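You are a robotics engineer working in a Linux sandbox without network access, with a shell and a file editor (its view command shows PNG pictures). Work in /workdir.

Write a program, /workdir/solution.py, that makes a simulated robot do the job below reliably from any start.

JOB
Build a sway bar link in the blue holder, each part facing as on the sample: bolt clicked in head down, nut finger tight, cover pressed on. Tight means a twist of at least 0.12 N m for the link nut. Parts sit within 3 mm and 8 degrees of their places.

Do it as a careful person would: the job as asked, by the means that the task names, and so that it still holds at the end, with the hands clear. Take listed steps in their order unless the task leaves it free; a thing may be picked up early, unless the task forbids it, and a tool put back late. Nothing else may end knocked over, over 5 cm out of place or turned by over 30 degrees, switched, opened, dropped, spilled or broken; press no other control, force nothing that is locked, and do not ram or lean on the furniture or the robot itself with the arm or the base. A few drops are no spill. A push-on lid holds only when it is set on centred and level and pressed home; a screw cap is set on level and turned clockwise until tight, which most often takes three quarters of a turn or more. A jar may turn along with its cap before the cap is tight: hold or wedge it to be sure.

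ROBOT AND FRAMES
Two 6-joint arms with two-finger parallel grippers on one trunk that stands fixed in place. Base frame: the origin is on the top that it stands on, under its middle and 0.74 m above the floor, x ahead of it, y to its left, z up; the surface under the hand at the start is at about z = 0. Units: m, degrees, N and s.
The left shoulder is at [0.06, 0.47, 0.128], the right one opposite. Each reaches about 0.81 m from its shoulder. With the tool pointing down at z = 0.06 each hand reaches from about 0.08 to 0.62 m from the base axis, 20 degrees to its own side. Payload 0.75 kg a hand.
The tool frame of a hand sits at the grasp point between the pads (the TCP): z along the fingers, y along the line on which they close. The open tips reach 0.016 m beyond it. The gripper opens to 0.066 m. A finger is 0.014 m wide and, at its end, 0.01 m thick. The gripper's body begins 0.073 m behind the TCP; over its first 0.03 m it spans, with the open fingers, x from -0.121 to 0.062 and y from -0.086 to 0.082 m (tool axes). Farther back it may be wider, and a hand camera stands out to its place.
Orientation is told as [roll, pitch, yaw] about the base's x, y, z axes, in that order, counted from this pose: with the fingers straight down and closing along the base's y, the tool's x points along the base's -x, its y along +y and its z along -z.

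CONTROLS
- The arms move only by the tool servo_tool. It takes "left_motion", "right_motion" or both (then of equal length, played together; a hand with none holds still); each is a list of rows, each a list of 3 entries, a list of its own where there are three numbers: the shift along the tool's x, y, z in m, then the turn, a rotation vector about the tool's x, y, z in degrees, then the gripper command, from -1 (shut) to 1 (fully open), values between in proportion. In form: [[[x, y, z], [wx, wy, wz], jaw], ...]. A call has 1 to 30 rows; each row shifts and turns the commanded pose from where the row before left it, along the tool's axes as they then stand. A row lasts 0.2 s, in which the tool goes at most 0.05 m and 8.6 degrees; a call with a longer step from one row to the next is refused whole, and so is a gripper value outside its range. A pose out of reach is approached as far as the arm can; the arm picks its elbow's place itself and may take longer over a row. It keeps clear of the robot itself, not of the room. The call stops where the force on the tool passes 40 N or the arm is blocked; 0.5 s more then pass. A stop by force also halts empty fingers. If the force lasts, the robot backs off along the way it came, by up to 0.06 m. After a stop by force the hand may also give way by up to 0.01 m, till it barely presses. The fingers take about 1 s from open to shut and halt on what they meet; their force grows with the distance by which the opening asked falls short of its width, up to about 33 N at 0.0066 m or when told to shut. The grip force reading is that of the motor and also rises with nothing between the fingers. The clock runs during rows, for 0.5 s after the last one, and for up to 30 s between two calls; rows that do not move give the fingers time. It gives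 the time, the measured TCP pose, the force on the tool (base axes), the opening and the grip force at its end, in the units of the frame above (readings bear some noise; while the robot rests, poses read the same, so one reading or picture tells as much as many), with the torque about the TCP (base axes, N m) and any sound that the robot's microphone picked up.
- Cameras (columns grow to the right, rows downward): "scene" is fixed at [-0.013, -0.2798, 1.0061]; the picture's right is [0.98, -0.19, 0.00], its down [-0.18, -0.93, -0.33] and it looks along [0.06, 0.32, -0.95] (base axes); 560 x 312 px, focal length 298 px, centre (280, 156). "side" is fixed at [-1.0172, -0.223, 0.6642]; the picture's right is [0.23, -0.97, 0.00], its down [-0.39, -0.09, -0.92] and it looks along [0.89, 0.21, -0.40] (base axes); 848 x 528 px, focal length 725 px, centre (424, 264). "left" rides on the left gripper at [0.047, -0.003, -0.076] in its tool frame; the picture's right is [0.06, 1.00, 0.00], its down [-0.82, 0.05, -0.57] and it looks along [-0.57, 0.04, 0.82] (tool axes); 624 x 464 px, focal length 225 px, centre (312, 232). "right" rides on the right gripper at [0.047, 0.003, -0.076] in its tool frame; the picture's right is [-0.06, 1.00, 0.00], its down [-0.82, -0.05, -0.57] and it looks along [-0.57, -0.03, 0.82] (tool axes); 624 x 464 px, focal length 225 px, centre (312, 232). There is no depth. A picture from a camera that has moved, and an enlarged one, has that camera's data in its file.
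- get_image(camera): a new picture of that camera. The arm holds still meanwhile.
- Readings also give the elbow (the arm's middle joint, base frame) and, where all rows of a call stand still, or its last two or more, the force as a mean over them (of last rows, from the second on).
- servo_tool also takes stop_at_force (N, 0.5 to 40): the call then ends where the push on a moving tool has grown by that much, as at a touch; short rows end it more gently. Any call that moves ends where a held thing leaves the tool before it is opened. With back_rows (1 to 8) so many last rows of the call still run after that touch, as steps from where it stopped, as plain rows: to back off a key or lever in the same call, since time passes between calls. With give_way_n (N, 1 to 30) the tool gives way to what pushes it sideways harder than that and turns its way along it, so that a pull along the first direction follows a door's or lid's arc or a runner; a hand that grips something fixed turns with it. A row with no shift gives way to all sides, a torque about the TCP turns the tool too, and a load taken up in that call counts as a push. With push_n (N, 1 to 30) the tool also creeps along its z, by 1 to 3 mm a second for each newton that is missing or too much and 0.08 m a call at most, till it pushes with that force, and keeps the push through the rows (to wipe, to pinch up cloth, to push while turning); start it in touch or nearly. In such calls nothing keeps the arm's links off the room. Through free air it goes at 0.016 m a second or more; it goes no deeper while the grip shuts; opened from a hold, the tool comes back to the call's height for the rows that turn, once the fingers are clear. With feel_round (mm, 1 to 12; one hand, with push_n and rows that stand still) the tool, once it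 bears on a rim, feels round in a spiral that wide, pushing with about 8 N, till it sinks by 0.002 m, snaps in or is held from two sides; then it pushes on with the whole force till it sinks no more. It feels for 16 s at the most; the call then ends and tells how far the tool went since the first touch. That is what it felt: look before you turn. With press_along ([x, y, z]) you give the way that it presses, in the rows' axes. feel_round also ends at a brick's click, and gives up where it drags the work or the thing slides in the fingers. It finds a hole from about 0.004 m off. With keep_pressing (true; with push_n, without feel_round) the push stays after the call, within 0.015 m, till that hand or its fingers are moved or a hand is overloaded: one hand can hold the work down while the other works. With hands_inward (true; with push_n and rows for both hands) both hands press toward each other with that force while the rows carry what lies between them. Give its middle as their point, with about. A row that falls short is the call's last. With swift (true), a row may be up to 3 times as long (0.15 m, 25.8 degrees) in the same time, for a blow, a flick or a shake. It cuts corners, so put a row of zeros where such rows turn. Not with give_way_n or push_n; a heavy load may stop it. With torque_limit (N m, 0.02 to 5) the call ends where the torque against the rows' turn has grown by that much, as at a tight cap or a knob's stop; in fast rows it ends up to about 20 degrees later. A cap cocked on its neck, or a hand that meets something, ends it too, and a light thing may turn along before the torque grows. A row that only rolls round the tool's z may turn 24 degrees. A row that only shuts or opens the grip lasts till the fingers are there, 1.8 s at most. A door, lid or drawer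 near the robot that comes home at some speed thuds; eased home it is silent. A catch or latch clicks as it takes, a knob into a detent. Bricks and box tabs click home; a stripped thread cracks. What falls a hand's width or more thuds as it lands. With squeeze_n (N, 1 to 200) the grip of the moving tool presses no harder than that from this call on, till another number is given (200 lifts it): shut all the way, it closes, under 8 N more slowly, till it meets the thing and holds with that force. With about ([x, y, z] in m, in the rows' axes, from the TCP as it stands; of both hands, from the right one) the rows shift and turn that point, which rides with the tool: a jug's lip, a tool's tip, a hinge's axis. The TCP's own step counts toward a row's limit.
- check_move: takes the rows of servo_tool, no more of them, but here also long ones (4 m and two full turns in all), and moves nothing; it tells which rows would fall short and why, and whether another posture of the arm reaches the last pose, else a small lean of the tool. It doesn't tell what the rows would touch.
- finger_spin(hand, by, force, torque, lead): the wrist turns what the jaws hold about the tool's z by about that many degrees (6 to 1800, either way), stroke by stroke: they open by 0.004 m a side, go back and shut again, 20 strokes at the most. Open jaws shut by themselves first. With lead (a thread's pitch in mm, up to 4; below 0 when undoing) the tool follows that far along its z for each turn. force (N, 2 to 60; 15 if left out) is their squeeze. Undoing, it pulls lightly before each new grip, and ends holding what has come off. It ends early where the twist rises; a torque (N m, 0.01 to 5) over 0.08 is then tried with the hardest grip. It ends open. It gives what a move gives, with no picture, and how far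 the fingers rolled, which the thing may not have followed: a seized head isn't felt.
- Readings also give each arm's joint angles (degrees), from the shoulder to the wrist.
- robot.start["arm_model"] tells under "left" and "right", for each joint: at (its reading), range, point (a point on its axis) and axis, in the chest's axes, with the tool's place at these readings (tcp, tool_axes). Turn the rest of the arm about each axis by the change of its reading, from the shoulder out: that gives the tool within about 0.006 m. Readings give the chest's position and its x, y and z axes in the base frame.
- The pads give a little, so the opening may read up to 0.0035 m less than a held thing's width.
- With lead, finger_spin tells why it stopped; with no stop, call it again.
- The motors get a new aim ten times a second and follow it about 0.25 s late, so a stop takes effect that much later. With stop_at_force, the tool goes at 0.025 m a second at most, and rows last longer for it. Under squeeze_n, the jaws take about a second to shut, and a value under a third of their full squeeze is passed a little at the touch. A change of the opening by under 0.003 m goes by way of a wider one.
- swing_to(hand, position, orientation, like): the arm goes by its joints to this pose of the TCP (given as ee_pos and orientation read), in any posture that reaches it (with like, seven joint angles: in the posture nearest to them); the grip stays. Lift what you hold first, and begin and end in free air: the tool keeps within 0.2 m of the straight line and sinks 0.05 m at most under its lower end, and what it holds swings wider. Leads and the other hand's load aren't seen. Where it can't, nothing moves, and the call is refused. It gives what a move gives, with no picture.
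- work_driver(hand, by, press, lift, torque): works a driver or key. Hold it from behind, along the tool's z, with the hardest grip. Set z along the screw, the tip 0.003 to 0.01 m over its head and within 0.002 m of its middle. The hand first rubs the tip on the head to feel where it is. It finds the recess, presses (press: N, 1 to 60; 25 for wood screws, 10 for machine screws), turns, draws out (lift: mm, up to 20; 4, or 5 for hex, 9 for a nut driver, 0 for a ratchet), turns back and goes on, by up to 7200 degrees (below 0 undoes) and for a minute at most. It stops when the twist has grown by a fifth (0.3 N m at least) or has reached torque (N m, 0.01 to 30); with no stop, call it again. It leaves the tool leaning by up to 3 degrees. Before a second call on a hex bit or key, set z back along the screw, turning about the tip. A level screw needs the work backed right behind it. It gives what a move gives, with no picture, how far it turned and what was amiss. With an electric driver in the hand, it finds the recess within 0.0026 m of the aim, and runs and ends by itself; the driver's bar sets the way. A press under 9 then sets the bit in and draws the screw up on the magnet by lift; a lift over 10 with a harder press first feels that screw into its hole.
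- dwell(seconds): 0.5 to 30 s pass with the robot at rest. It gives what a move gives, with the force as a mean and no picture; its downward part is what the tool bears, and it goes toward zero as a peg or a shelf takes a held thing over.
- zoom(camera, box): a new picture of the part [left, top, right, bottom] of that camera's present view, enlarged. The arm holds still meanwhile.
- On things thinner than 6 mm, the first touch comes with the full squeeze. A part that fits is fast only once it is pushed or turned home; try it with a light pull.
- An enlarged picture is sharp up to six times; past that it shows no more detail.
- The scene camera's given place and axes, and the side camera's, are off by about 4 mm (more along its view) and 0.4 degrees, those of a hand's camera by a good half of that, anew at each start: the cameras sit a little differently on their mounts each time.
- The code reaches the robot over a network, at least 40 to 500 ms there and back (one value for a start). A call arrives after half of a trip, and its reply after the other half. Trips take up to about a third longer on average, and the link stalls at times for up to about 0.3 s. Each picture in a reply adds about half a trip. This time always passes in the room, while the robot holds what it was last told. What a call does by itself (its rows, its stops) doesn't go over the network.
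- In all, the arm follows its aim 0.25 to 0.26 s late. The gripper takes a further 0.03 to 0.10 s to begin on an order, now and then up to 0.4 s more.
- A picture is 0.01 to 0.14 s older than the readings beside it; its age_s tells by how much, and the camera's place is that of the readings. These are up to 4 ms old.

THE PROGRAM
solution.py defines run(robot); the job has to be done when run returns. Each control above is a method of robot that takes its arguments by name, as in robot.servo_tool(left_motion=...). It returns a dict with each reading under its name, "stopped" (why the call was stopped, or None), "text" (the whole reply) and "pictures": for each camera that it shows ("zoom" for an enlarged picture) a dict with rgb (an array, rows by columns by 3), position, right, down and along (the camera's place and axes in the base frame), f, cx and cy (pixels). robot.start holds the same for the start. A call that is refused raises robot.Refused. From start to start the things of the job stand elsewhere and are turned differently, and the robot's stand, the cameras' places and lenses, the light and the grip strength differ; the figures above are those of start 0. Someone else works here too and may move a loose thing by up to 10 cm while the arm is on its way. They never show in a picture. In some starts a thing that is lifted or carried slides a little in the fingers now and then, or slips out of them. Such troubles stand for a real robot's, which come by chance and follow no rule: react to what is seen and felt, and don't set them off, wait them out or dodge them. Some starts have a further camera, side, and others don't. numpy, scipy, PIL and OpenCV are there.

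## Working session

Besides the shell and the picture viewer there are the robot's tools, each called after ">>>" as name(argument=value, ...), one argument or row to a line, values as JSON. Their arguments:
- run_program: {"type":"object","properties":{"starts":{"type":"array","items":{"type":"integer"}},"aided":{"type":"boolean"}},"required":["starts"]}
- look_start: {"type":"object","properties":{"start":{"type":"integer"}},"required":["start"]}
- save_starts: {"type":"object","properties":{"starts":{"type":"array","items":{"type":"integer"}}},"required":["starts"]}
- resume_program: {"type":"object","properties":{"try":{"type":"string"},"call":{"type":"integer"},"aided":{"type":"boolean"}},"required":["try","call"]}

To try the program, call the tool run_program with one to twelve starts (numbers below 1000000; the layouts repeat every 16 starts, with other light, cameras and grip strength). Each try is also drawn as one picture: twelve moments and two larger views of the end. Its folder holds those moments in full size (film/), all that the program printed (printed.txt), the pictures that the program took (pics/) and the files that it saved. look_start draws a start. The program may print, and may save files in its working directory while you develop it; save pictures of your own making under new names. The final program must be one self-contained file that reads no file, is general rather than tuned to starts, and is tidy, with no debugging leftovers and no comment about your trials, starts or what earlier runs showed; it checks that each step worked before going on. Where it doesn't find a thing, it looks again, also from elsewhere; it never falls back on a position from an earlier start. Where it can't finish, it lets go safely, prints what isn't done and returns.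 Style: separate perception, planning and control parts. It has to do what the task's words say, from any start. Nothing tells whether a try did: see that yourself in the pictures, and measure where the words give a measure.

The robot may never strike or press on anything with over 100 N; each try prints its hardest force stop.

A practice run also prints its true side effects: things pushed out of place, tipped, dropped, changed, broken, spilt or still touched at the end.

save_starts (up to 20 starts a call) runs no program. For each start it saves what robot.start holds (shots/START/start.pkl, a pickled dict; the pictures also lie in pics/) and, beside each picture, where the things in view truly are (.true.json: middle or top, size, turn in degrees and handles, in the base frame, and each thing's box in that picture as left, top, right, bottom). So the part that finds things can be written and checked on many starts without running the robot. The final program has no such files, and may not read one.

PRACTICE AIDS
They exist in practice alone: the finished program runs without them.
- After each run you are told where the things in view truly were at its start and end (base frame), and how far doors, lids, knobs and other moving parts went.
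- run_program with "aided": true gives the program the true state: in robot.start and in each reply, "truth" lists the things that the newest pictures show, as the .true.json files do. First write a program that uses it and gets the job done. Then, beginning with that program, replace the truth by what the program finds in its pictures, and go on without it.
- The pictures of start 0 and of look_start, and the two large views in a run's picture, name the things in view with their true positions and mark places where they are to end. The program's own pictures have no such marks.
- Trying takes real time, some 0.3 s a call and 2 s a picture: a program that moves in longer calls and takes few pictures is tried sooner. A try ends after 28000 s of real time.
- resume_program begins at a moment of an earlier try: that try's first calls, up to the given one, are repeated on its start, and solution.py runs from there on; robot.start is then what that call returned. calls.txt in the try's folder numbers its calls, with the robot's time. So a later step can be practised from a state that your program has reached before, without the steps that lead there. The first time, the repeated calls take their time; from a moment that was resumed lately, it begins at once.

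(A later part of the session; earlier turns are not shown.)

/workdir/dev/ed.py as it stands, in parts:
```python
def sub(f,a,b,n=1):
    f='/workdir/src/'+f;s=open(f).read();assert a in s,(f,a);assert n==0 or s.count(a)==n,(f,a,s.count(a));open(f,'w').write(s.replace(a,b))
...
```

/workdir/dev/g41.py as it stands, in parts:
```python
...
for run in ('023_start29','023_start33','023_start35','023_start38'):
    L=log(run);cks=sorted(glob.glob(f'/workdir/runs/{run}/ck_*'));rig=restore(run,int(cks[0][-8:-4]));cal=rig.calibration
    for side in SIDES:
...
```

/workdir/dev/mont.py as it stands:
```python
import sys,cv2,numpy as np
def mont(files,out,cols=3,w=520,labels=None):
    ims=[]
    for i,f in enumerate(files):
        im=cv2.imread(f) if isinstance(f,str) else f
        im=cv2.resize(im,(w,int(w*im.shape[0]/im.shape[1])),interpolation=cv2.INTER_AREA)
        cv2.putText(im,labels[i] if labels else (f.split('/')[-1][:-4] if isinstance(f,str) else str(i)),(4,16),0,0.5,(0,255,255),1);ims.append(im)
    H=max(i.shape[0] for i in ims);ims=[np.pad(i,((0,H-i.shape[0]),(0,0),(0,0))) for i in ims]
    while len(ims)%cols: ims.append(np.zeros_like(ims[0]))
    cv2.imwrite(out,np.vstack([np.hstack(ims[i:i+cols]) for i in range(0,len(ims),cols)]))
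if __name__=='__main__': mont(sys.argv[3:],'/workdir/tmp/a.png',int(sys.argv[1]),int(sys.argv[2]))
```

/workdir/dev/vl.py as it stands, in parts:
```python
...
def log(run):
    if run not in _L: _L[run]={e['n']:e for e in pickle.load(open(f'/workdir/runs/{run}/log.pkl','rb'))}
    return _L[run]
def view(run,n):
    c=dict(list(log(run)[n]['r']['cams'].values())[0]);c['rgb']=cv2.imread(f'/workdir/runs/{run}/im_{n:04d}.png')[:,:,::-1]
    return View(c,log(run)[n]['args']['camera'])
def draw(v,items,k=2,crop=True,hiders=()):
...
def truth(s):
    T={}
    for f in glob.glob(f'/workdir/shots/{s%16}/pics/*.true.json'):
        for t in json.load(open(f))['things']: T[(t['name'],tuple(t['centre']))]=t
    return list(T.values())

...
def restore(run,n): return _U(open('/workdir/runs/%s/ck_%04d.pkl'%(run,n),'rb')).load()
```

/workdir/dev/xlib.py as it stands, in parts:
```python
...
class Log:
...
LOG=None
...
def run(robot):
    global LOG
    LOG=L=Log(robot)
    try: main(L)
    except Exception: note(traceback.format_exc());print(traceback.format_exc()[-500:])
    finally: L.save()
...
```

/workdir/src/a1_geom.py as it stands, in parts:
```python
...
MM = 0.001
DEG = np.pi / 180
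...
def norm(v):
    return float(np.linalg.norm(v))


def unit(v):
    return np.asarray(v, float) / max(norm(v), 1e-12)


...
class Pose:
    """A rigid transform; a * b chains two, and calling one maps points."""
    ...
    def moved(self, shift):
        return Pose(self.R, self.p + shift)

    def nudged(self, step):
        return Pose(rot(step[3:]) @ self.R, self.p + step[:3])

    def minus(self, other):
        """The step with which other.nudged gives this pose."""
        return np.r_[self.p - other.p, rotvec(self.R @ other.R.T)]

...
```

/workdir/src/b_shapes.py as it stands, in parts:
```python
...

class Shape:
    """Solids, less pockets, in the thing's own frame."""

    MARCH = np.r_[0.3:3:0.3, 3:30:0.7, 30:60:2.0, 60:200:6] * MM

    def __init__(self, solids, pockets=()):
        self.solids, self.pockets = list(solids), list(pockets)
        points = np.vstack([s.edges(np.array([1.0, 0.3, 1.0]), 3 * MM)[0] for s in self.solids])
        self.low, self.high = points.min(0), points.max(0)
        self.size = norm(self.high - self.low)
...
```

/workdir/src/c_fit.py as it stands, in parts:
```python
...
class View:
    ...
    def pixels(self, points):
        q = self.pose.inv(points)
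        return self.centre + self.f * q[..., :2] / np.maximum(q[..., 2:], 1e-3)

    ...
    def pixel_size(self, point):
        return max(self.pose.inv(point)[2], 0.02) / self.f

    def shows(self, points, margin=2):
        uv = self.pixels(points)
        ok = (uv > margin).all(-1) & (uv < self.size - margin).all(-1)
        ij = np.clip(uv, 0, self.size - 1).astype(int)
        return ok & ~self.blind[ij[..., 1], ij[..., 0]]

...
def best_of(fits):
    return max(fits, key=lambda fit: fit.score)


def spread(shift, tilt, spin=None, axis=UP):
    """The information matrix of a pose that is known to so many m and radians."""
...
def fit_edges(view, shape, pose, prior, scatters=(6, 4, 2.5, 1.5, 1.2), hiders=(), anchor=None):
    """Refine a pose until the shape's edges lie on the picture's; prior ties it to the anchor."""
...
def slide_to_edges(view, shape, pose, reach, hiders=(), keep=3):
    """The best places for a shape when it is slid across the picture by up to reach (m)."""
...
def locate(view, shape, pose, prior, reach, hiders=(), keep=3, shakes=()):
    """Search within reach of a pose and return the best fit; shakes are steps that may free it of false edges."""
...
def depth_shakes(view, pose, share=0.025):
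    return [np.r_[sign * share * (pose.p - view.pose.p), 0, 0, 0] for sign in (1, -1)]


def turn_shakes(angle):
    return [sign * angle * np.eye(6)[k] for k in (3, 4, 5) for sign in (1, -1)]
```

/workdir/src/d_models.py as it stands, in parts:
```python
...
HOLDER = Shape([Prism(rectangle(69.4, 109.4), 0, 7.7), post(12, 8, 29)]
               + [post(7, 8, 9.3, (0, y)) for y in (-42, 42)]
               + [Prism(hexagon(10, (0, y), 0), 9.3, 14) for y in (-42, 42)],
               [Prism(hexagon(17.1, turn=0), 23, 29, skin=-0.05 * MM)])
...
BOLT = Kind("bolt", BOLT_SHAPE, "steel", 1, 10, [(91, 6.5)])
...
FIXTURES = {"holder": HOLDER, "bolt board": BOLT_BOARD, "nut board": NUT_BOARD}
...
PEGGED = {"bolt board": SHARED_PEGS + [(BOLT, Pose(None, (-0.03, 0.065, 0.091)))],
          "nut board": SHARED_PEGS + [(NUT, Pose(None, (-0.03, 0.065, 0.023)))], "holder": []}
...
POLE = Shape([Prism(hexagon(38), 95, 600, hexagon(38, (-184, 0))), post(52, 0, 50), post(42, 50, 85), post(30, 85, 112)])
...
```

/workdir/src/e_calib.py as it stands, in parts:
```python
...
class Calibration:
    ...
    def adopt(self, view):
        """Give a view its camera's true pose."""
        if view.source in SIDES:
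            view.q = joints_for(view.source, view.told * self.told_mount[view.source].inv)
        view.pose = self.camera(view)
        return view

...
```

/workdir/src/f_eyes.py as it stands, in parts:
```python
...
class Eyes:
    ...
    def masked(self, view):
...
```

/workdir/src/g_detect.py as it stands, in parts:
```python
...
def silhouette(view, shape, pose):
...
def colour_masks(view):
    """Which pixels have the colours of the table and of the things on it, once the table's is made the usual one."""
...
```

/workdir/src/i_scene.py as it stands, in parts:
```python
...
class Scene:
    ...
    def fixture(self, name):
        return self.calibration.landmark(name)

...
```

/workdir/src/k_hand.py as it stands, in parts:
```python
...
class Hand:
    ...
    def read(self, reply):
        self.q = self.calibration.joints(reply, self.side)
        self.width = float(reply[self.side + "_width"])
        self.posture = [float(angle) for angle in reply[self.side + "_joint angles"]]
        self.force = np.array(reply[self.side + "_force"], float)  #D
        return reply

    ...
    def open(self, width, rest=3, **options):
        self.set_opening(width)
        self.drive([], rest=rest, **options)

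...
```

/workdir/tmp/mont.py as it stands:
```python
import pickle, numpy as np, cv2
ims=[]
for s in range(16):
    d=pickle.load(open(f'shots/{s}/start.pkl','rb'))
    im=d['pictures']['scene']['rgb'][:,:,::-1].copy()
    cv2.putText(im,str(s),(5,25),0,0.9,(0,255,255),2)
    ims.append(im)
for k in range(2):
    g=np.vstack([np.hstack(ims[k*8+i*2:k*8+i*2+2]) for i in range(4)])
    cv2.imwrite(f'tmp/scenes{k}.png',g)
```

View /workdir/tmp/a.png

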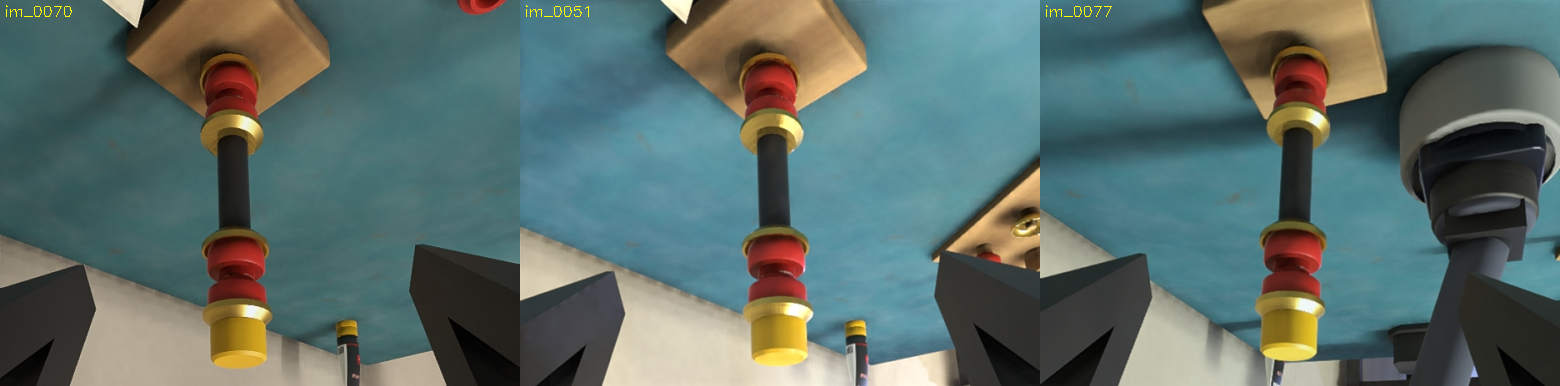

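```bash
cd /workdir/runs; grep -A28 'TAKE spacer' 029_start43/notes.txt | cut -c1-200 | head -34; echo; grep -n -B6 -A3 'STUCK' 029_start49/notes.txt | cut -c1-220 | tail -50; grep 'fixture' 029_start49/notes.txt | cut -c1-150; echo; grep -E 'seen|search|STUCK' 029_start51/notes.txt | cut -c1-160 | head -20
```

```text
[265] TAKE spacer None left cost 0.6 clearance 7 bite 8.0 axis [ 0.08 -0.15 -0.98]
[267] refit spacer 0.62 [0.26 1.33 1.55 0.21 0.2  0.  ] [122.19  60.22  28.04]
[269] refit spacer 0.51 [ 0.23 -0.04 -0.66 -0.37 -0.2   0.  ] [122.42  60.17  27.38]
[270] settled 1 [-0.19  0.01  0.06] 0.19 [-0.57  0.44  0.18]
[272] settled 1 [-0.55  0.23  0.14] 0.63 [-0.05  0.18 -0.18]
[273] gripped 15.1 [ 0.28 -0.08 -0.19]
[275] load 0.51 [ 1.19  0.07 -2.41 -0.42 -1.7   0.06] [ 2.08  0.07 -1.79] [ -8.17  -0.17 -56.71]
[275] OFFER left cost 1.1 [-83.63  30.22  49.72   0.34  91.87  -3.6 ]
[275] CHECKPOINT held spacer t=542
[277]    unsure 0.47
[277] load 0.49 [  -0.01   -0.03    0.05    0.1  -179.95    0.71] [ 2.06  0.04 -1.73] [ 8.22  0.28 56.7 ]
[278] tip 0.63 233 [ -0.74   0.16 186.84] ray [ 0.09 -0.44 -0.89]
[280] settled 1 [-0.17 -0.4  -0.17] 0.41 [-0.04 -0.06  0.36]
[281]    unsure 0.48
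[281] load 0.49 [  -0.07    0.01    0.11    0.1  -179.91    0.71] [ 1.99  0.05 -1.63] [ -8.3   -0.17 -56.69]
[281] STUCK the spacer has turned in the fingers
[282] OFFER left cost 1.1 [-83.64  30.05  49.98   0.36  91.64  -3.6 ]
[282] CHECKPOINT held spacer t=563
[284]    unsure 0.48
[284] load 0.49 [ 0.03  0.02 -0.03  0.07 -0.05 -0.01] [ 2.02  0.07 -1.66] [ -8.25  -0.1  -56.7 ]
[285] tip 0.61 233 [ -0.69   0.14 187.01] ray [ 0.08 -0.43 -0.9 ]
[288] settled 2 [-0.24 -0.26  0.35] 0.38 [-0.05 -0.05  0.15]
[289] load 0.5 [-0.   -0.03 -0.02 -0.08  0.    0.01] [ 2.02  0.04 -1.68] [ -8.25  -0.18 -56.7 ]
[291] settled 2 [-0.36  0.08 -0.96] 0.42 [ 0.05 -0.17  0.07]
[292]    unsure 0.49
[292] load 0.49 [  0.02  -0.    -0.03  -0.09 179.97  -0.61] [ 2.04  0.04 -1.7 ] [ 8.23  0.21 56.7 ]
[292] STUCK the spacer has turned in the fingers
[293] OFFER left cost 1.1 [-83.62  30.14  49.84   0.31  91.77  -3.58]
[293] CHECKPOINT held spacer t=582

162-[235] down [  0.31   0.47 -33.36]
163-[236] down [  0.09   0.49 -55.64]
164-[237] down [  0.38   1.   -74.69]
165-[241] SEATED washer 0.71 [1.14 0.85 0.44] [  0.29  -0.2  -57.29]
166-[241] CHECKPOINT mounted washer t=401
167-[243] examined spacer [-102.39  -40.54    7.72] [-0.9  -0.27 -0.35] -> [-101.52  -42.37   10.84] [ 0.7   0.71 -0.05] [(0.04, 93), (0.04, 110), (0.04, 1), (0.04, 115), (0.04, 93)]
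168:[243] STUCK a spacer is not where it was seen
169-[257]    seen spacer [-111.02  -43.16    7.58] [-0.96 -0.26  0.03] 0.3 0.65
170-[257]    seen spacer [-119.87   52.6    27.44] [0.02 0.04 1.  ] 0.14 0.32
171-[257]    seen spacer [-91.08  43.22  27.49] [ 0.02 -0.02  1.  ] 0.24 0.21
--
203-[289] down [  0.35  -0.   -84.4 ]
204-[290] down [  0.38   0.31 -92.09]
205-[294] SEATED spacer 0.56 [ 0.29  2.02 -1.47] [-0.14  0.09 57.3 ]
206-[294] CHECKPOINT mounted spacer t=485
207-[294] TAKE washer ('nut board', 1) left cost 1.6 clearance 7 bite 6.0 axis [-0.06 -0.16 -0.98]
208-[298] refit washer 0.06 [-3.92 -0.34  1.05  0.27  0.08  0.01] [ 93.46 161.05  23.55]
209:[298] STUCK a washer is not where it was seen
210-[311]    seen spacer [-110.86  -43.12    7.47] [-0.96 -0.26  0.05] 0.3 0.65
211-[311]    seen spacer [-117.83   56.59    7.49] [-0.31 -0.95  0.03] 0.19 0.27
212-[311]    seen spacer [-91.06  43.19  27.53] [ 0.01 -0.02  1.  ] 0.24 0.22
--
216-[311]    seen spacer [ 132.13 -248.8    36.5 ] [-0.09  0.07  0.99] 0.27 0.5
217-[311]    seen spacer [99.39  8.55  7.57] [ 0.   -1.    0.01] 0.25 0.32
218-[311]    seen spacer [115.07   3.72  35.44] [0.06 0.08 1.  ] 0.23 0.27
219-[311]    seen spacer [166.81 423.6   27.55] [ 0.02 -0.02  1.  ] 0.17 0.3
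220-[311] TAKE washer ('nut board', 1) left cost 1.6 clearance 7 bite 6.0 axis [-0.06 -0.16 -0.98]
221-[313] refit washer 0.06 [-4.33  0.09  1.26 -0.96 -0.82  0.11] [ 93.05 161.48  23.76]
222:[313] STUCK a washer is not where it was seen
223-[326]    seen spacer [-110.98  -43.17    7.56] [-0.96 -0.27 -0.01] 0.3 0.66
224-[326]    seen spacer [-117.27   54.81    7.55] [-0.32 -0.95 -0.  ] 0.16 0.26
225-[326]    seen spacer [-91.07  43.2   27.54] [ 0.02 -0.02  1.  ] 0.25 0.22
--
230-[326]    seen spacer [99.14 11.08  7.6 ] [-0.01 -1.   -0.01] 0.23 0.31
231-[326]    seen spacer [115.64   3.9   35.43] [0.04 0.08 1.  ] 0.24 0.29
232-[326]    seen spacer [166.8  423.72  27.55] [ 0.02 -0.    1.  ] 0.19 0.3
233-[326]    seen washer [ 97.92 161.96  21.91] [-0.04  0.03  1.  ] 0.81 0.76
234-[326]    seen washer [233.6   51.87   3.55] [-0.09  0.3   0.95] 0.38 0.76
235-[328] examined washer [233.6   51.87   3.55] [-0.09  0.3   0.95] -> [251.74   5.2   -2.76] [-0.03  0.01  1.  ] [(0.23, 2), (0.22, 178), (0.05, 18), (0.04, 18), (0.05, 22)]
236:[328] STUCK a washer is not where it was seen
237-[341]    seen spacer [-110.83  -43.11    7.53] [-0.96 -0.26  0.01] 0.3 0.66
238-[341]    seen spacer [-120.6    53.31   27.38] [0.02 0.07 1.  ] 0.15 0.26
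239-[341]    seen spacer [-91.07  43.23  27.5 ] [ 0.02 -0.02  1.  ] 0.25 0.24
[17] fixture left nut board doubt 21.8 score 0.56 True 4.436677986002108 [ -2.87  23.99 -33.39   2.13   1.37   0.29]
[19] fixture left nut board doubt 1.8 score 0.49 True 3.686679387573139 [ 3.81 -1.71  3.78 -1.49  0.92  0.2 ]
[21] fixture left nut board doubt 1.1 score 0.43 False 10.789076541433198 [-8.59 -6.88  3.02 -1.14  0.11 -0.07]
[24] fixture left nut board doubt 2.6 score 0.41 False 6.33712433002096 [-3.52  2.15  1.85 -1.14 -0.59 -0.07]
[26] fixture left nut board doubt 4.2 score 0.58 False 16.851450698056123 [ 3.69  0.88 21.13  0.13 -1.08  1.28]
[28] fixture left holder doubt 3.9 score 0.56 False 8.635554742887502 [ 1.57 -8.35 27.29 -0.8  -1.02 -0.16]
[30] fixture left holder doubt 4.2 score 0.55 False 11.245825406779995 [  2.04 -12.18  24.35   0.01  -6.49  -0.57]
[35] fixture right bolt board doubt 21.2 score 0.53 False 6.23182872009876 [-25.4  -21.94  -5.45  -1.62  -3.53   6.57]
[37] fixture right bolt board doubt 20.5 score 0.69 True 3.9318706662062466 [-21.09 -19.77  -2.74  -2.25   3.61   5.76]
[39] fixture right bolt board doubt 2.1 score 0.67 True 1.4866959687274997 [ 0.78 -1.64  0.    0.2  -0.    0.02]
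[42] fixture right bolt board doubt 2.2 score 0.71 True 2.4916845346865335 [-0.12  0.58 -1.21  0.83  0.9  -0.08]
[44] fixture right bolt board doubt 2.3 score 0.58 False 26.951876230324118 [-11.95  -1.67  -5.84  -1.23   1.11  -0.29]
[46] fixture right holder doubt 2.6 score 0.58 True 2.3888516256519887 [ 2.13  0.01 -5.47 -0.27 -0.2  -0.06]
[48] fixture right holder doubt 1.2 score 0.59 True 1.5440358672132959 [-0.22  0.87 -0.59  0.6   0.21 -0.22]
[86] fixture right holder doubt 0.9 score 0.58 True 1.390720939229779 [-0.55 -0.22  0.52 -0.07  1.16 -0.05]

[47]    seen bushing [292.45 277.44   9.88] [ 0. -0.  1.] 0.64 0.86
[47]    seen bushing [ 152.57 -318.99    9.57] [-0.07  0.05 -1.  ] 0.65 0.89
[47]    seen cover [ 25.9  300.95   9.19] [ 0.01 -0.07  1.  ] 0.56 0.94
[47]    seen spacer [ 10.96 309.29  27.49] [ 0.11 -0.07  0.99] 0.16 0.28
[47]    seen spacer [-87.56 207.45   7.25] [0.05 0.94 0.34] 0.56 0.58
[47]    seen spacer [-87.5  187.56   6.7 ] [0.  1.  0.1] 0.47 0.48
[47]    seen spacer [-143.99  112.48    7.52] [-0.01  1.   -0.07] 0.23 0.37
[47]    seen spacer [-32.69  55.22  27.53] [-0.04  0.06  1.  ] 0.18 0.57
[47]    seen spacer [-80.31  29.77   7.5 ] [-0.91  0.41  0.04] 0.12 0.47
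[47]    seen spacer [114.53   7.91  35.41] [-0.02  0.07  1.  ] 0.26 0.42
[47]    seen spacer [  75.66 -197.16    7.36] [0.64 0.72 0.28] 0.18 0.14
[47]    seen spacer [ 107.42 -184.65   36.41] [-0.11 -0.01  0.99] 0.26 0.3
[47]    seen spacer [ 119.26 -195.99   36.56] [-0.05 -0.01  1.  ] 0.32 0.27
[47]    seen spacer [ -10.34 -211.47    7.51] [0.03 1.   0.  ] 0.2 0.4
[47] search ['spacer'] 0.2 -0.1
[51]    seen spacer [ 122.76 -196.39   36.9 ] [0.02 0.03 1.  ] 0.31 0.31
[51] search ['spacer'] 0.2 -0.3
[56] search ['spacer'] 0.0 -0.22
[60]    seen spacer [  -8.77 -197.26   27.  ] [ 0.08 -0.    1.  ] 0.29 0.48
[60]    seen spacer [ 135.9  -191.94   36.11] [0.17 0.09 0.98] 0.45 0.24
```

```bash
cd /workdir/dev; python3 mont.py 3 520 ../runs/029_start43/im_0277.png ../runs/029_start43/im_0281.png ../runs/029_start49/im_0243.png ../runs/029_start49/im_0298.png ../runs/029_start49/im_0313.png ../runs/029_start51/pics/000_scene.png; ls ../runs/029_start51/ | head -3;  ls ../runs/029_start51/pics | head -3
```

```text
calls.txt
ck_0089.pkl
ck_0112.pkl
000_left.json
000_left.png
000_right.json
```

View /workdir/tmp/a.png

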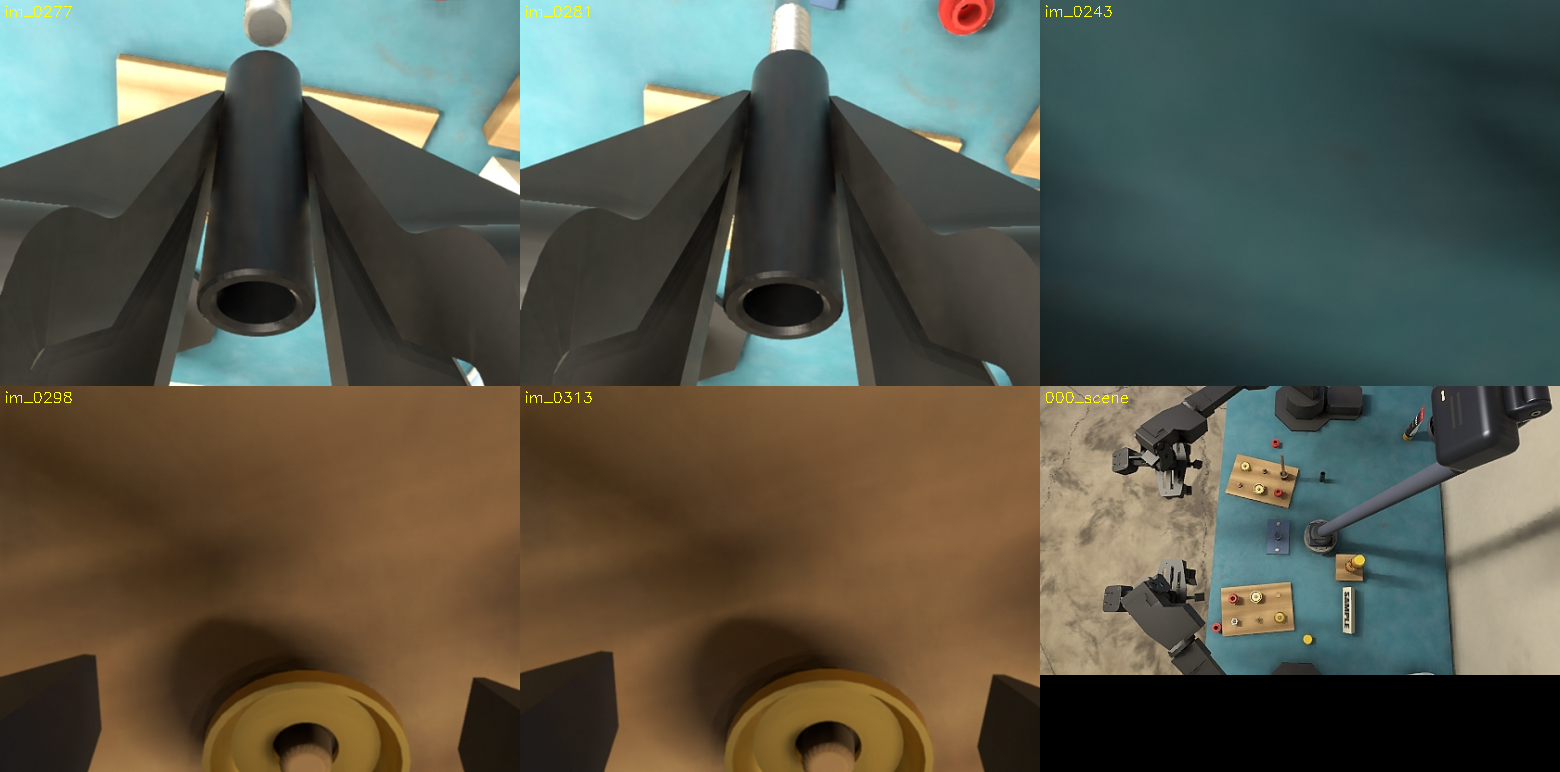

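```bash
cd /workdir/dev; python3 - <<'E'
from vl import *
for s in (49,51,43):
    print(s,[(t['name'],np.array(t['centre'])*1000) for t in truth(s) if any(k in t['name'] for k in ('spacer','board','link nut','holder','sample'))])
E
grep -v -E 'settled|load|refit|seen' ../runs/029_start49/notes.txt | head -30 | cut -c1-200 | tail -14
```

```text
49 [('black spacer', array([151., -88.,  28.])), ('link nut', array([148., 229.,  23.])), ('bolt board', array([ 181., -210.,   17.])), ('nut board', array([ 84., 196.,  13.]))]
51 [('black spacer', array([  -3., -195.,   28.])), ('link nut', array([244., 257.,  23.])), ('bolt board', array([ 190., -185.,   17.])), ('nut board', array([183., 220.,  13.]))]
43 [('black spacer', array([122.,  62.,  28.])), ('link nut', array([  98., -278.,   23.])), ('sample link', array([ 340., -140.,   94.])), ('sample sign', array([ 340., -265.,   23.])), ('nut board', array([ 161., -245.,   13.]))]
[46] fixture right holder doubt 2.6 score 0.58 True 2.3888516256519887 [ 2.13  0.01 -5.47 -0.27 -0.2  -0.06]
[48] fixture right holder doubt 1.2 score 0.59 True 1.5440358672132959 [-0.22  0.87 -0.59  0.6   0.21 -0.22]
[48] search ['cover'] 0.2 -0.1
[52] search ['cover'] 0.2 -0.3
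[57] search ['cover'] 0.0 -0.22
[61] search ['cover'] 0.2 0.1
[67] search ['cover'] 0.2 0.3
[72] {'holder': array([142.13,   0.59,   0.  ]), 'bolt board': array([ 191.8 , -209.77,    0.  ]), 'nut board': array([ 95.96, 196.36,   0.  ])} [-0.36  1.15  0.  ]
[72] NO SAMPLE
[72] TAKE bolt ('bolt board', 3) right cost 0.4 clearance 7 bite 8.0 axis [ 0.06  0.16 -0.98]
[81] gripped 8.7 [-0.14 -0.52 -0.31]
[83]    end 0.74 [ 1.61 -0.01  8.31]
[84] OFFER right cost 0.4 [81.44 17.44 74.47 -3.28 79.11 19.58]
[84] CHECKPOINT held bolt t=158
```

```bash
cd /workdir/dev; python3 mont.py 4 400 $(for n in 17 19 21 24 26 28 30 35; do printf '../runs/029_start49/im_%04d.png ' $n; done); grep -h '^\[[0-9]*\] fixture' ../runs/02[239]_start*/notes.txt | awk '{s=$0; sub(/.*score /,"",s); split(s,a," "); print $3,$4,a[1],a[2]}' | awk '{k=$2" "$4; n[k]++; m[k]+=$3} END{for(k in n) print k,n[k],m[k]/n[k]}'
```

```text
bolt False 3 0.566667
nut True 55 0.764909
bolt True 57 0.704035
holder False 2 0.555
nut False 5 0.546
holder True 58 0.573793
```

View /workdir/tmp/a.png

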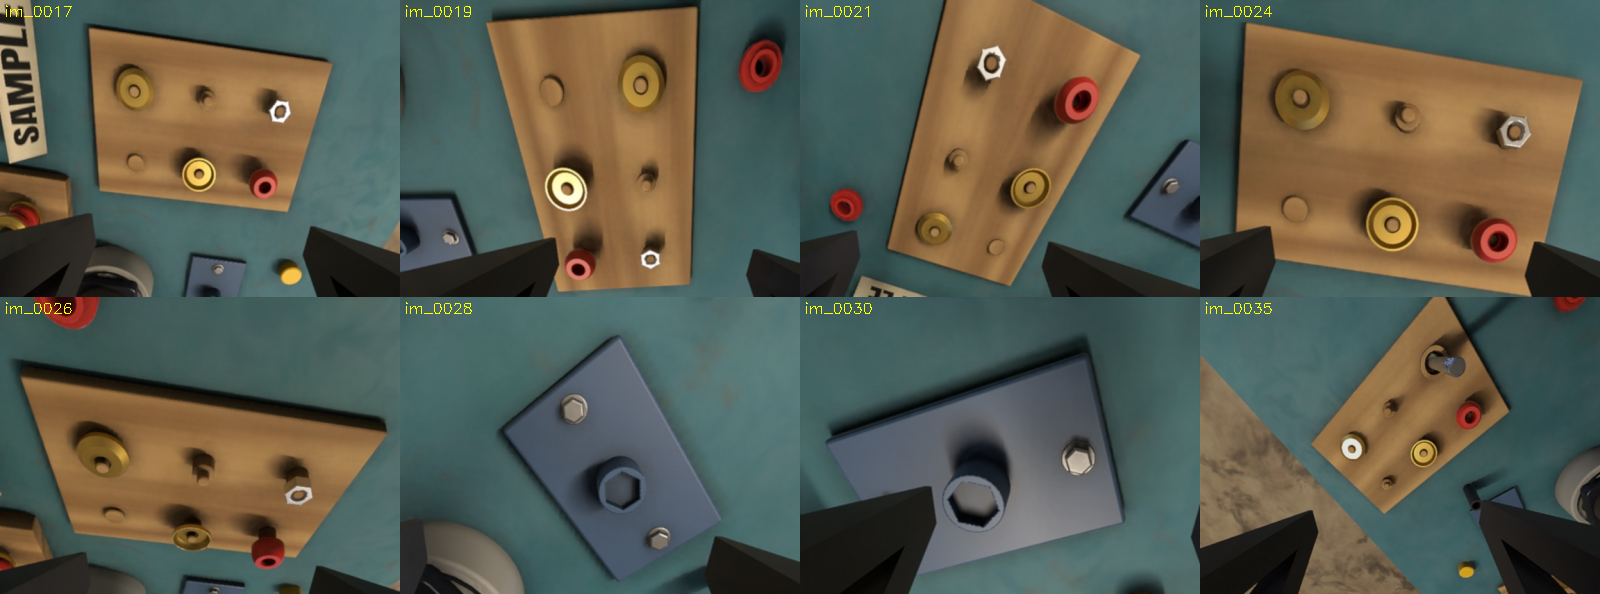

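```bash
cd /workdir; cp -r src tmp/src_bak_ctx5; cd dev; cat ed.py; python3 - <<'E'
from ed import *
sub('b_shapes.py','''class Shape:
    """Solids, less pockets''','''class Placed:
    """A shape at a pose, as one solid of a larger shape."""

    def __init__(self, shape, pose):
        self.shape, self.pose, self.back = shape, pose, pose.inv

    def inside(self, points):
        return self.shape.inside(self.back(points))

    def edges(self, eye, step):
        points, tangents = self.shape.edges(self.back(eye), step)
        return self.pose(points), tangents @ self.pose.R.T


class Shape:
    """Solids, less pockets''')
E
cat > c1.py <<'E'
from vl import *
run=sys.argv[1]
import re as _re
rig=restore(run,int(sorted(glob.glob(f'/workdir/runs/{run}/ck_*'))[0][-8:-4]))
cal=rig.calibration;sc=rig.scene
ims=[]
for l in open(f'/workdir/runs/{run}/notes.txt'):
    m=_re.match(r'\[(\d+)\] fixture (\w+) (\w+ board)',l)
    if not m: continue
    n,side,name=int(m[1]),m[2],m[3]
    v=view(run,n);cal.adopt(v);v.pose=v.told
    pose=sc.fixture(name).moved([-0.005,0,0])
    full=Shape(FIXTURES[name].solids+[Placed(k.shape,p) for k,p in PEGGED[name] if k is not BOLT])
    out=[]
    for sh in (FIXTURES[name],full):
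        t=time.time()
        shakes=depth_shakes(v,pose)+turn_shakes(2.5*DEG)+depth_shakes(v,pose)
        f=locate(v,sh,pose,spread(30*MM,5*DEG),0.068,(),shakes=shakes)
        out.append(f);print(n,side,name,round(f.score,2),f.count,f.pose.minus(pose)*np.repeat([1000,1/DEG],3),'%.1fs'%(time.time()-t))
    ims.append(draw(v,[(full,out[1].pose)],crop=False))
for i,im in enumerate(ims[:8]): cv2.imwrite(f'/workdir/tmp/c{i}.png',im)
mont([f'/workdir/tmp/c{i}.png' for i in range(min(8,len(ims)))],4,400) if 0 else None
E
OPENBLAS_NUM_THREADS=1 python3 c1.py 029_start49; cat mont.py
```

```text
def sub(f,a,b,n=1):
    f='/workdir/src/'+f;s=open(f).read();assert a in s,(f,a);assert n==0 or s.count(a)==n,(f,a,s.count(a));open(f,'w').write(s.replace(a,b))
def redef(f,start,new,end=None):
    """replace from the line starting with `start` up to the next def/class at the same or lower indent"""
    import re
    f='/workdir/src/'+f;s=open(f).read();assert s.count(start)==1,(f,start,s.count(start));i=s.index(start);ind=len(start)-len(start.lstrip())
    m=re.search(r'\n\n+(?= {0,%d}\S)'%ind,s[i:]);j=i+m.start()+1 if m else len(s)
    open(f,'w').write(s[:i]+new.lstrip('\n')+s[j:])
17 left nut board 0.79 326 [ 1.72 18.29 -2.93  2.19  0.51  0.16] 0.8s
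17 left nut board 0.73 631 [ 1.51 18.27 -2.79  2.38  0.13  0.16] 3.1s
19 left nut board 0.74 256 [ 2.11 18.62 -3.16  3.15  0.18  0.27] 0.7s
19 left nut board 0.71 536 [ 2.04 18.73 -3.19  2.65 -0.    0.29] 2.8s
21 left nut board 0.78 223 [-1.57 14.41 -3.16  2.45  0.48  0.32] 0.7s
21 left nut board 0.68 517 [-1.57 14.41 -3.02  2.56  0.49  0.3 ] 3.2s
24 left nut board 0.7 421 [ 1.62 14.8   2.55  2.26  0.31  0.27] 1.3s
24 left nut board 0.67 906 [ 1.56 14.79  2.62  2.26  0.24  0.25] 3.8s
26 left nut board 0.43 382 [  1.86   9.2  -16.17   4.99   0.8    1.31] 0.9s
26 left nut board 0.57 686 [  1.55  14.81 -14.45   2.85   0.67   1.32] 4.1s
35 right bolt board 0.7 257 [-22.12 -15.23  -0.18  -2.34   3.07   5.98] 1.2s
35 right bolt board 0.71 461 [-22.1  -15.23  -0.03  -2.36   3.05   5.99] 2.6s
37 right bolt board 0.69 255 [-20.88 -15.4   -0.26  -2.24   3.58   5.51] 1.0s
37 right bolt board 0.69 452 [-20.91 -15.42  -0.16  -2.21   3.54   5.5 ] 2.3s
39 right bolt board 0.68 306 [-18.27 -13.48  -0.49  -1.73   3.22   5.53] 1.2s
39 right bolt board 0.68 539 [-18.22 -13.44  -0.21  -2.01   3.2    5.53] 2.9s
42 right bolt board 0.71 363 [-18.96  -9.88   7.07  -0.33   5.41   5.12] 1.4s
42 right bolt board 0.71 630 [-18.94  -9.84   7.15  -0.45   5.38   5.13] 3.0s
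44 right bolt board 0.48 410 [-31.89   0.32 -35.04   0.95   3.3    5.29] 1.3s
44 right bolt board 0.41 589 [-31.99  -2.27 -28.72   1.99   4.11   5.55] 2.8s
import sys,cv2,numpy as np
def mont(files,out,cols=3,w=520,labels=None):
    ims=[]
    for i,f in enumerate(files):
        im=cv2.imread(f) if isinstance(f,str) else f
        im=cv2.resize(im,(w,int(w*im.shape[0]/im.shape[1])),interpolation=cv2.INTER_AREA)
        cv2.putText(im,labels[i] if labels else (f.split('/')[-1][:-4] if isinstance(f,str) else str(i)),(4,16),0,0.5,(0,255,255),1);ims.append(im)
    H=max(i.shape[0] for i in ims);ims=[np.pad(i,((0,H-i.shape[0]),(0,0),(0,0))) for i in ims]
    while len(ims)%cols: ims.append(np.zeros_like(ims[0]))
    cv2.imwrite(out,np.vstack([np.hstack(ims[i:i+cols]) for i in range(0,len(ims),cols)]))
if __name__=='__main__': mont(sys.argv[3:],'/workdir/tmp/a.png',int(sys.argv[1]),int(sys.argv[2]))
```

```bash
cd /workdir/dev; python3 - <<'E'
from ed import *
s=open('xlib.py').read()
s=s.replace("    LOG=L=Log(robot)\n","    LOG=L=Log(robot);pickle.dump(robot.start,open('start.pkl','wb'))\n");open('xlib.py','w').write(s)
E
cat > c2.py <<'E'
from vl import *
ims=[];labs=[]
for run,s in (('029_start51',51),('029_start49',49),('029_start43',43),('029_start46',46)):
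    rig=restore(run,int(sorted(glob.glob(f'/workdir/runs/{run}/ck_*'))[0][-8:-4]))
    p=np.array([t for t in truth(s) if 'spacer' in t['name']][0]['centre'])
    k=0
    for n,e in log(run).items():
        if e['fn']=='zoom' and n<62:
            v=view(run,n)
            if v.source!='scene' and not (s==51 and n>56): continue
            rig.calibration.adopt(v)
            if v.shows(p,40) and k<2:
                k+=1;uv=v.pixels(p);r=int(0.05/v.pixel_size(p));m=colour_masks(v)['black']
                a=cv2.getRectSubPix(v.rgb[:,:,::-1],(2*r,2*r),tuple(map(float,uv)));b=cv2.getRectSubPix(m.astype(np.uint8)*255,(2*r,2*r),tuple(map(float,uv)))
                ims+=[a,cv2.cvtColor(b,cv2.COLOR_GRAY2BGR)];labs+=[f'{s} {n}','']
mont(ims,'/workdir/tmp/a.png',6,260,labs)
E
python3 c2.py
```

```text
(no output)
```

View /workdir/tmp/a.png

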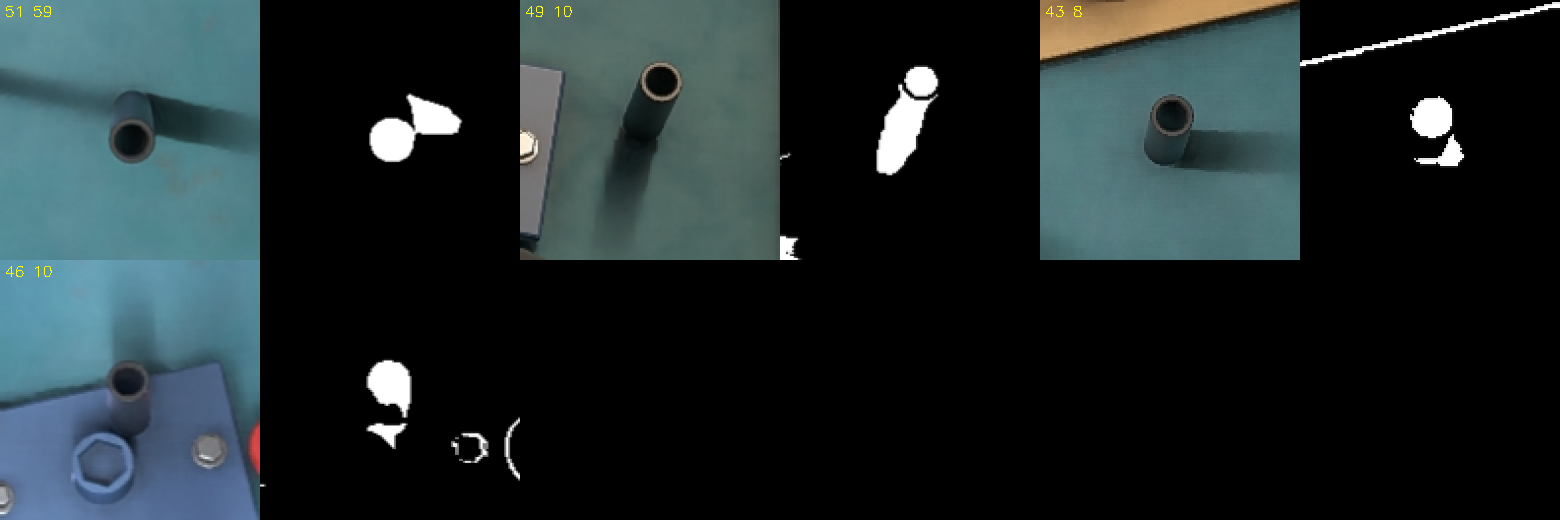

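```bash
cd /workdir/dev; cat > c3.py <<'E'
from vl import *
import re as _re
def stocked(name): return Shape(FIXTURES[name].solids+[Placed(k.shape,p) for k,p in PEGGED[name] if k is not BOLT]) if name!='holder' else HOLDER
FULL={n:stocked(n) for n in FIXTURES}
def old(v,name,pose,doubt):
    shakes = depth_shakes(v, pose) + (turn_shakes(2.5 * DEG) + depth_shakes(v, pose) if doubt > 3 * MM else [])
    return locate(v,FIXTURES[name],pose,spread(30*MM,5*DEG),3*doubt+3*MM,(),shakes=shakes)
def new(v,name,pose,doubt):
    shape=FIXTURES[name];prior=spread(30*MM,5*DEG);ray=pose.p-v.pose.p
    if doubt>3*MM: starts=[pose.nudged(np.r_[s*ray,t*DEG*unit(ray)]) for s in (-0.08,0,0.08) for t in (-5,0,5)]
    else: starts=[pose.nudged(np.r_[s*ray,0,0,0]) for s in (-0.025,0,0.025)]
    fits=[fit_edges(v,shape,p,prior,(10,7,4,2.5,1.5)) for s in starts for p in slide_to_edges(v,shape,s,3*doubt+3*MM,keep=1)]
    fits.sort(key=lambda f:-f.score*np.sqrt(f.count))
    ch=[]
    for f in fits:
        if len(ch)<2 and all(norm(f.pose.p-c.pose.p)>1.5*MM for c in ch): ch.append(f)
    best=best_of(fit_edges(v,FULL[name],f.pose,prior,(6,4,2.5,1.5,1.2)) for f in ch)
    for step in depth_shakes(v,pose)+turn_shakes(2.5*DEG)[:4]:
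        f=fit_edges(v,shape,best.pose.nudged(step),prior)
        if norm(f.pose.minus(best.pose)*[1,1,1,.1,.1,.1])>1.5*MM: best=best_of([best,fit_edges(v,FULL[name],f.pose,prior,(2.5,1.5,1.2))])
    return best
rng=np.random.default_rng(0)
for run in sys.argv[1:]:
    rig=restore(run,int(sorted(glob.glob(f'/workdir/runs/{run}/ck_*'))[0][-8:-4]))
    cal=rig.calibration;sc=rig.scene
    for l in list(x for x in open(f'/workdir/runs/{run}/notes.txt') if '] fixture' in x)[:14]:
        m=_re.match(r'\[(\d+)\] fixture (\w+) (\w+ board|holder)',l)
        n,side,name=int(m[1]),m[2],m[3]
        v=view(run,n);cal.adopt(v);rig.hands[side].width=0.066;rig.eyes.masked(v);v.blind|=silhouette(v,POLE,Pose())
        ref=new(v,name,sc.fixture(name),0.02);res=[]
        for k in range(2):
            pose=ref.pose.nudged(rng.normal(size=6)*np.r_[[0.014]*3,[2.5*DEG]*3])
            for meth in (old,new):
                t=time.time();f=meth(v,name,pose,0.022);d=f.pose.minus(ref.pose)
                res.append('%.2f %4.1f %3.1f'%(f.score,norm(d[:3])/MM,norm(d[3:])/DEG))
        print(run[-2:],n,side[0],name[:4],'%.2f'%ref.score,ref.pose.minus(sc.fixture(name))[:3]/MM,' | '.join(res),'%.1fs'%(time.time()-t))
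E
export OPENBLAS_NUM_THREADS=1; (python3 c3.py 029_start49 > ../tmp/o1.txt 2>&1 &  python3 c3.py 029_start51 > ../tmp/o2.txt 2>&1; wait); cat ../tmp/o1.txt ../tmp/o2.txt
```

```text
49 17 l nut  0.73 [ 6.17  0.37 25.9 ] 0.79  0.3 0.4 | 0.73  0.0 0.0 | 0.79  0.3 0.4 | 0.73  0.0 0.0 1.9s
49 19 l nut  0.72 [ 4.21 -3.24 25.51] 0.63  3.4 0.3 | 0.72  0.0 0.0 | 0.53 22.7 8.2 | 0.72  0.0 0.0 1.6s
49 21 l nut  0.68 [ 2.95 -7.44 26.35] 0.78  0.1 0.1 | 0.68  0.0 0.0 | 0.40 23.0 0.3 | 0.68  0.0 0.0 1.9s
49 24 l nut  0.69 [ 5.1  -5.87 24.19] 0.76  0.1 0.1 | 0.69  0.0 0.0 | 0.76  0.1 0.1 | 0.69  0.0 0.0 2.2s
49 26 l nut  0.57 [ 3.6   3.36 24.58] 0.43 64.8 9.8 | 0.57  0.0 0.0 | 0.58  0.1 0.1 | 0.57  0.0 0.0 2.0s
49 28 l hold 0.56 [ 2.22 -7.32 24.38] 0.56  0.0 0.0 | 0.56  0.0 0.0 | 0.56  0.0 0.0 | 0.56  0.0 0.0 2.9s
49 30 l hold 0.54 [ 1.97 -9.41 24.36] 0.56  4.3 0.8 | 0.57  4.0 0.7 | 0.54  0.0 0.0 | 0.54  0.1 0.2 3.3s
49 35 r bolt 0.70 [-0.87  0.09  0.55] 0.53  3.9 6.5 | 0.70  0.0 0.0 | 0.47 19.9 2.8 | 0.70  0.0 0.0 1.8s
49 37 r bolt 0.68 [ 0.03 -0.06  0.3 ] 0.69  0.1 0.1 | 0.69  0.0 0.0 | 0.69  0.1 0.1 | 0.69  0.0 0.0 1.4s
49 39 r bolt 0.69 [ 0.11 -0.06  0.25] 0.68  0.3 0.3 | 0.69  0.0 0.0 | 0.68  0.3 0.3 | 0.69  0.0 0.0 1.8s
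49 42 r bolt 0.71 [-0.12  0.2   0.48] 0.71  0.1 0.2 | 0.71  0.0 0.1 | 0.71  0.1 0.2 | 0.71  0.0 0.1 1.8s
49 44 r bolt 0.57 [-11.75  -1.14  -6.66] 0.48 22.8 6.0 | 0.57  0.0 0.0 | 0.56  0.3 0.1 | 0.57  0.0 0.0 2.0s
49 46 r hold 0.55 [-0.02  0.47 -2.1 ] 0.58  2.4 3.3 | 0.58  2.4 3.3 | 0.59  2.6 3.5 | 0.58  2.4 3.2 2.6s
49 48 r hold 0.59 [-0.15  0.45 -0.69] 0.59  0.0 0.0 | 0.59  0.0 0.0 | 0.59  0.0 0.0 | 0.59  0.0 0.0 3.0s
51 16 l nut  0.75 [-0.12  0.07  0.05] 0.79  0.2 0.4 | 0.75  0.0 0.0 | 0.79  0.2 0.4 | 0.75  0.0 0.0 1.6s
51 18 l nut  0.76 [ 0.1  -0.06 -0.06] 0.81  0.2 0.7 | 0.76  0.0 0.0 | 0.81  0.2 0.7 | 0.76  0.0 0.0 1.4s
51 20 l nut  0.75 [-0.18 -0.15  0.06] 0.82  0.3 0.3 | 0.74  0.0 0.0 | 0.82  0.3 0.2 | 0.75  0.0 0.0 1.9s
51 23 l nut  0.76 [-0.23  0.02  0.11] 0.81  0.1 0.2 | 0.76  0.0 0.0 | 0.81  0.1 0.1 | 0.76  0.0 0.0 1.9s
51 25 l nut  0.63 [ 3.93  6.35 -3.76] 0.61  0.1 0.1 | 0.63  0.0 0.0 | 0.61  0.1 0.1 | 0.63  0.0 0.0 1.8s
51 27 l hold 0.59 [-0.22 -0.32 -1.33] 0.59  1.0 0.2 | 0.59  1.0 0.2 | 0.59  0.1 0.0 | 0.59  0.0 0.0 2.2s
51 29 l hold 0.58 [0.13 0.09 0.17] 0.59  0.0 0.0 | 0.58  0.0 0.0 | 0.59  0.1 0.3 | 0.58  0.0 0.0 3.4s
51 34 r bolt 0.76 [0.07 0.06 0.06] 0.76  0.2 0.1 | 0.75  0.0 0.0 | 0.76  0.2 0.1 | 0.76  0.0 0.0 2.0s
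51 36 r bolt 0.75 [-0.   -0.06  0.32] 0.75  0.2 0.2 | 0.75  0.0 0.0 | 0.75  0.2 0.2 | 0.75  0.0 0.0 1.6s
51 38 r bolt 0.72 [0.11 0.1  0.23] 0.49  9.8 2.2 | 0.72  0.0 0.0 | 0.71  0.4 0.2 | 0.72  0.0 0.0 1.7s
51 41 r bolt 0.73 [-0.32 -0.08  0.27] 0.73  0.2 0.2 | 0.73  0.0 0.0 | 0.74  0.2 0.2 | 0.73  0.0 0.0 2.2s
51 43 r bolt 0.61 [ 0.26 -0.38  0.04] 0.49 17.3 2.6 | 0.61  0.0 0.0 | 0.68  0.2 0.0 | 0.61  0.0 0.0 2.3s
51 45 r hold 0.63 [ 0.97  0.66 -4.32] 0.51  1.4 3.0 | 0.63  0.0 0.5 | 0.63  0.1 0.4 | 0.63  0.0 0.1 2.8s
51 47 r hold 0.65 [-0.48  0.44 -0.32] 0.65  0.0 0.0 | 0.65  0.0 0.0 | 0.65  0.0 0.0 | 0.65  0.0 0.0 3.3s
```

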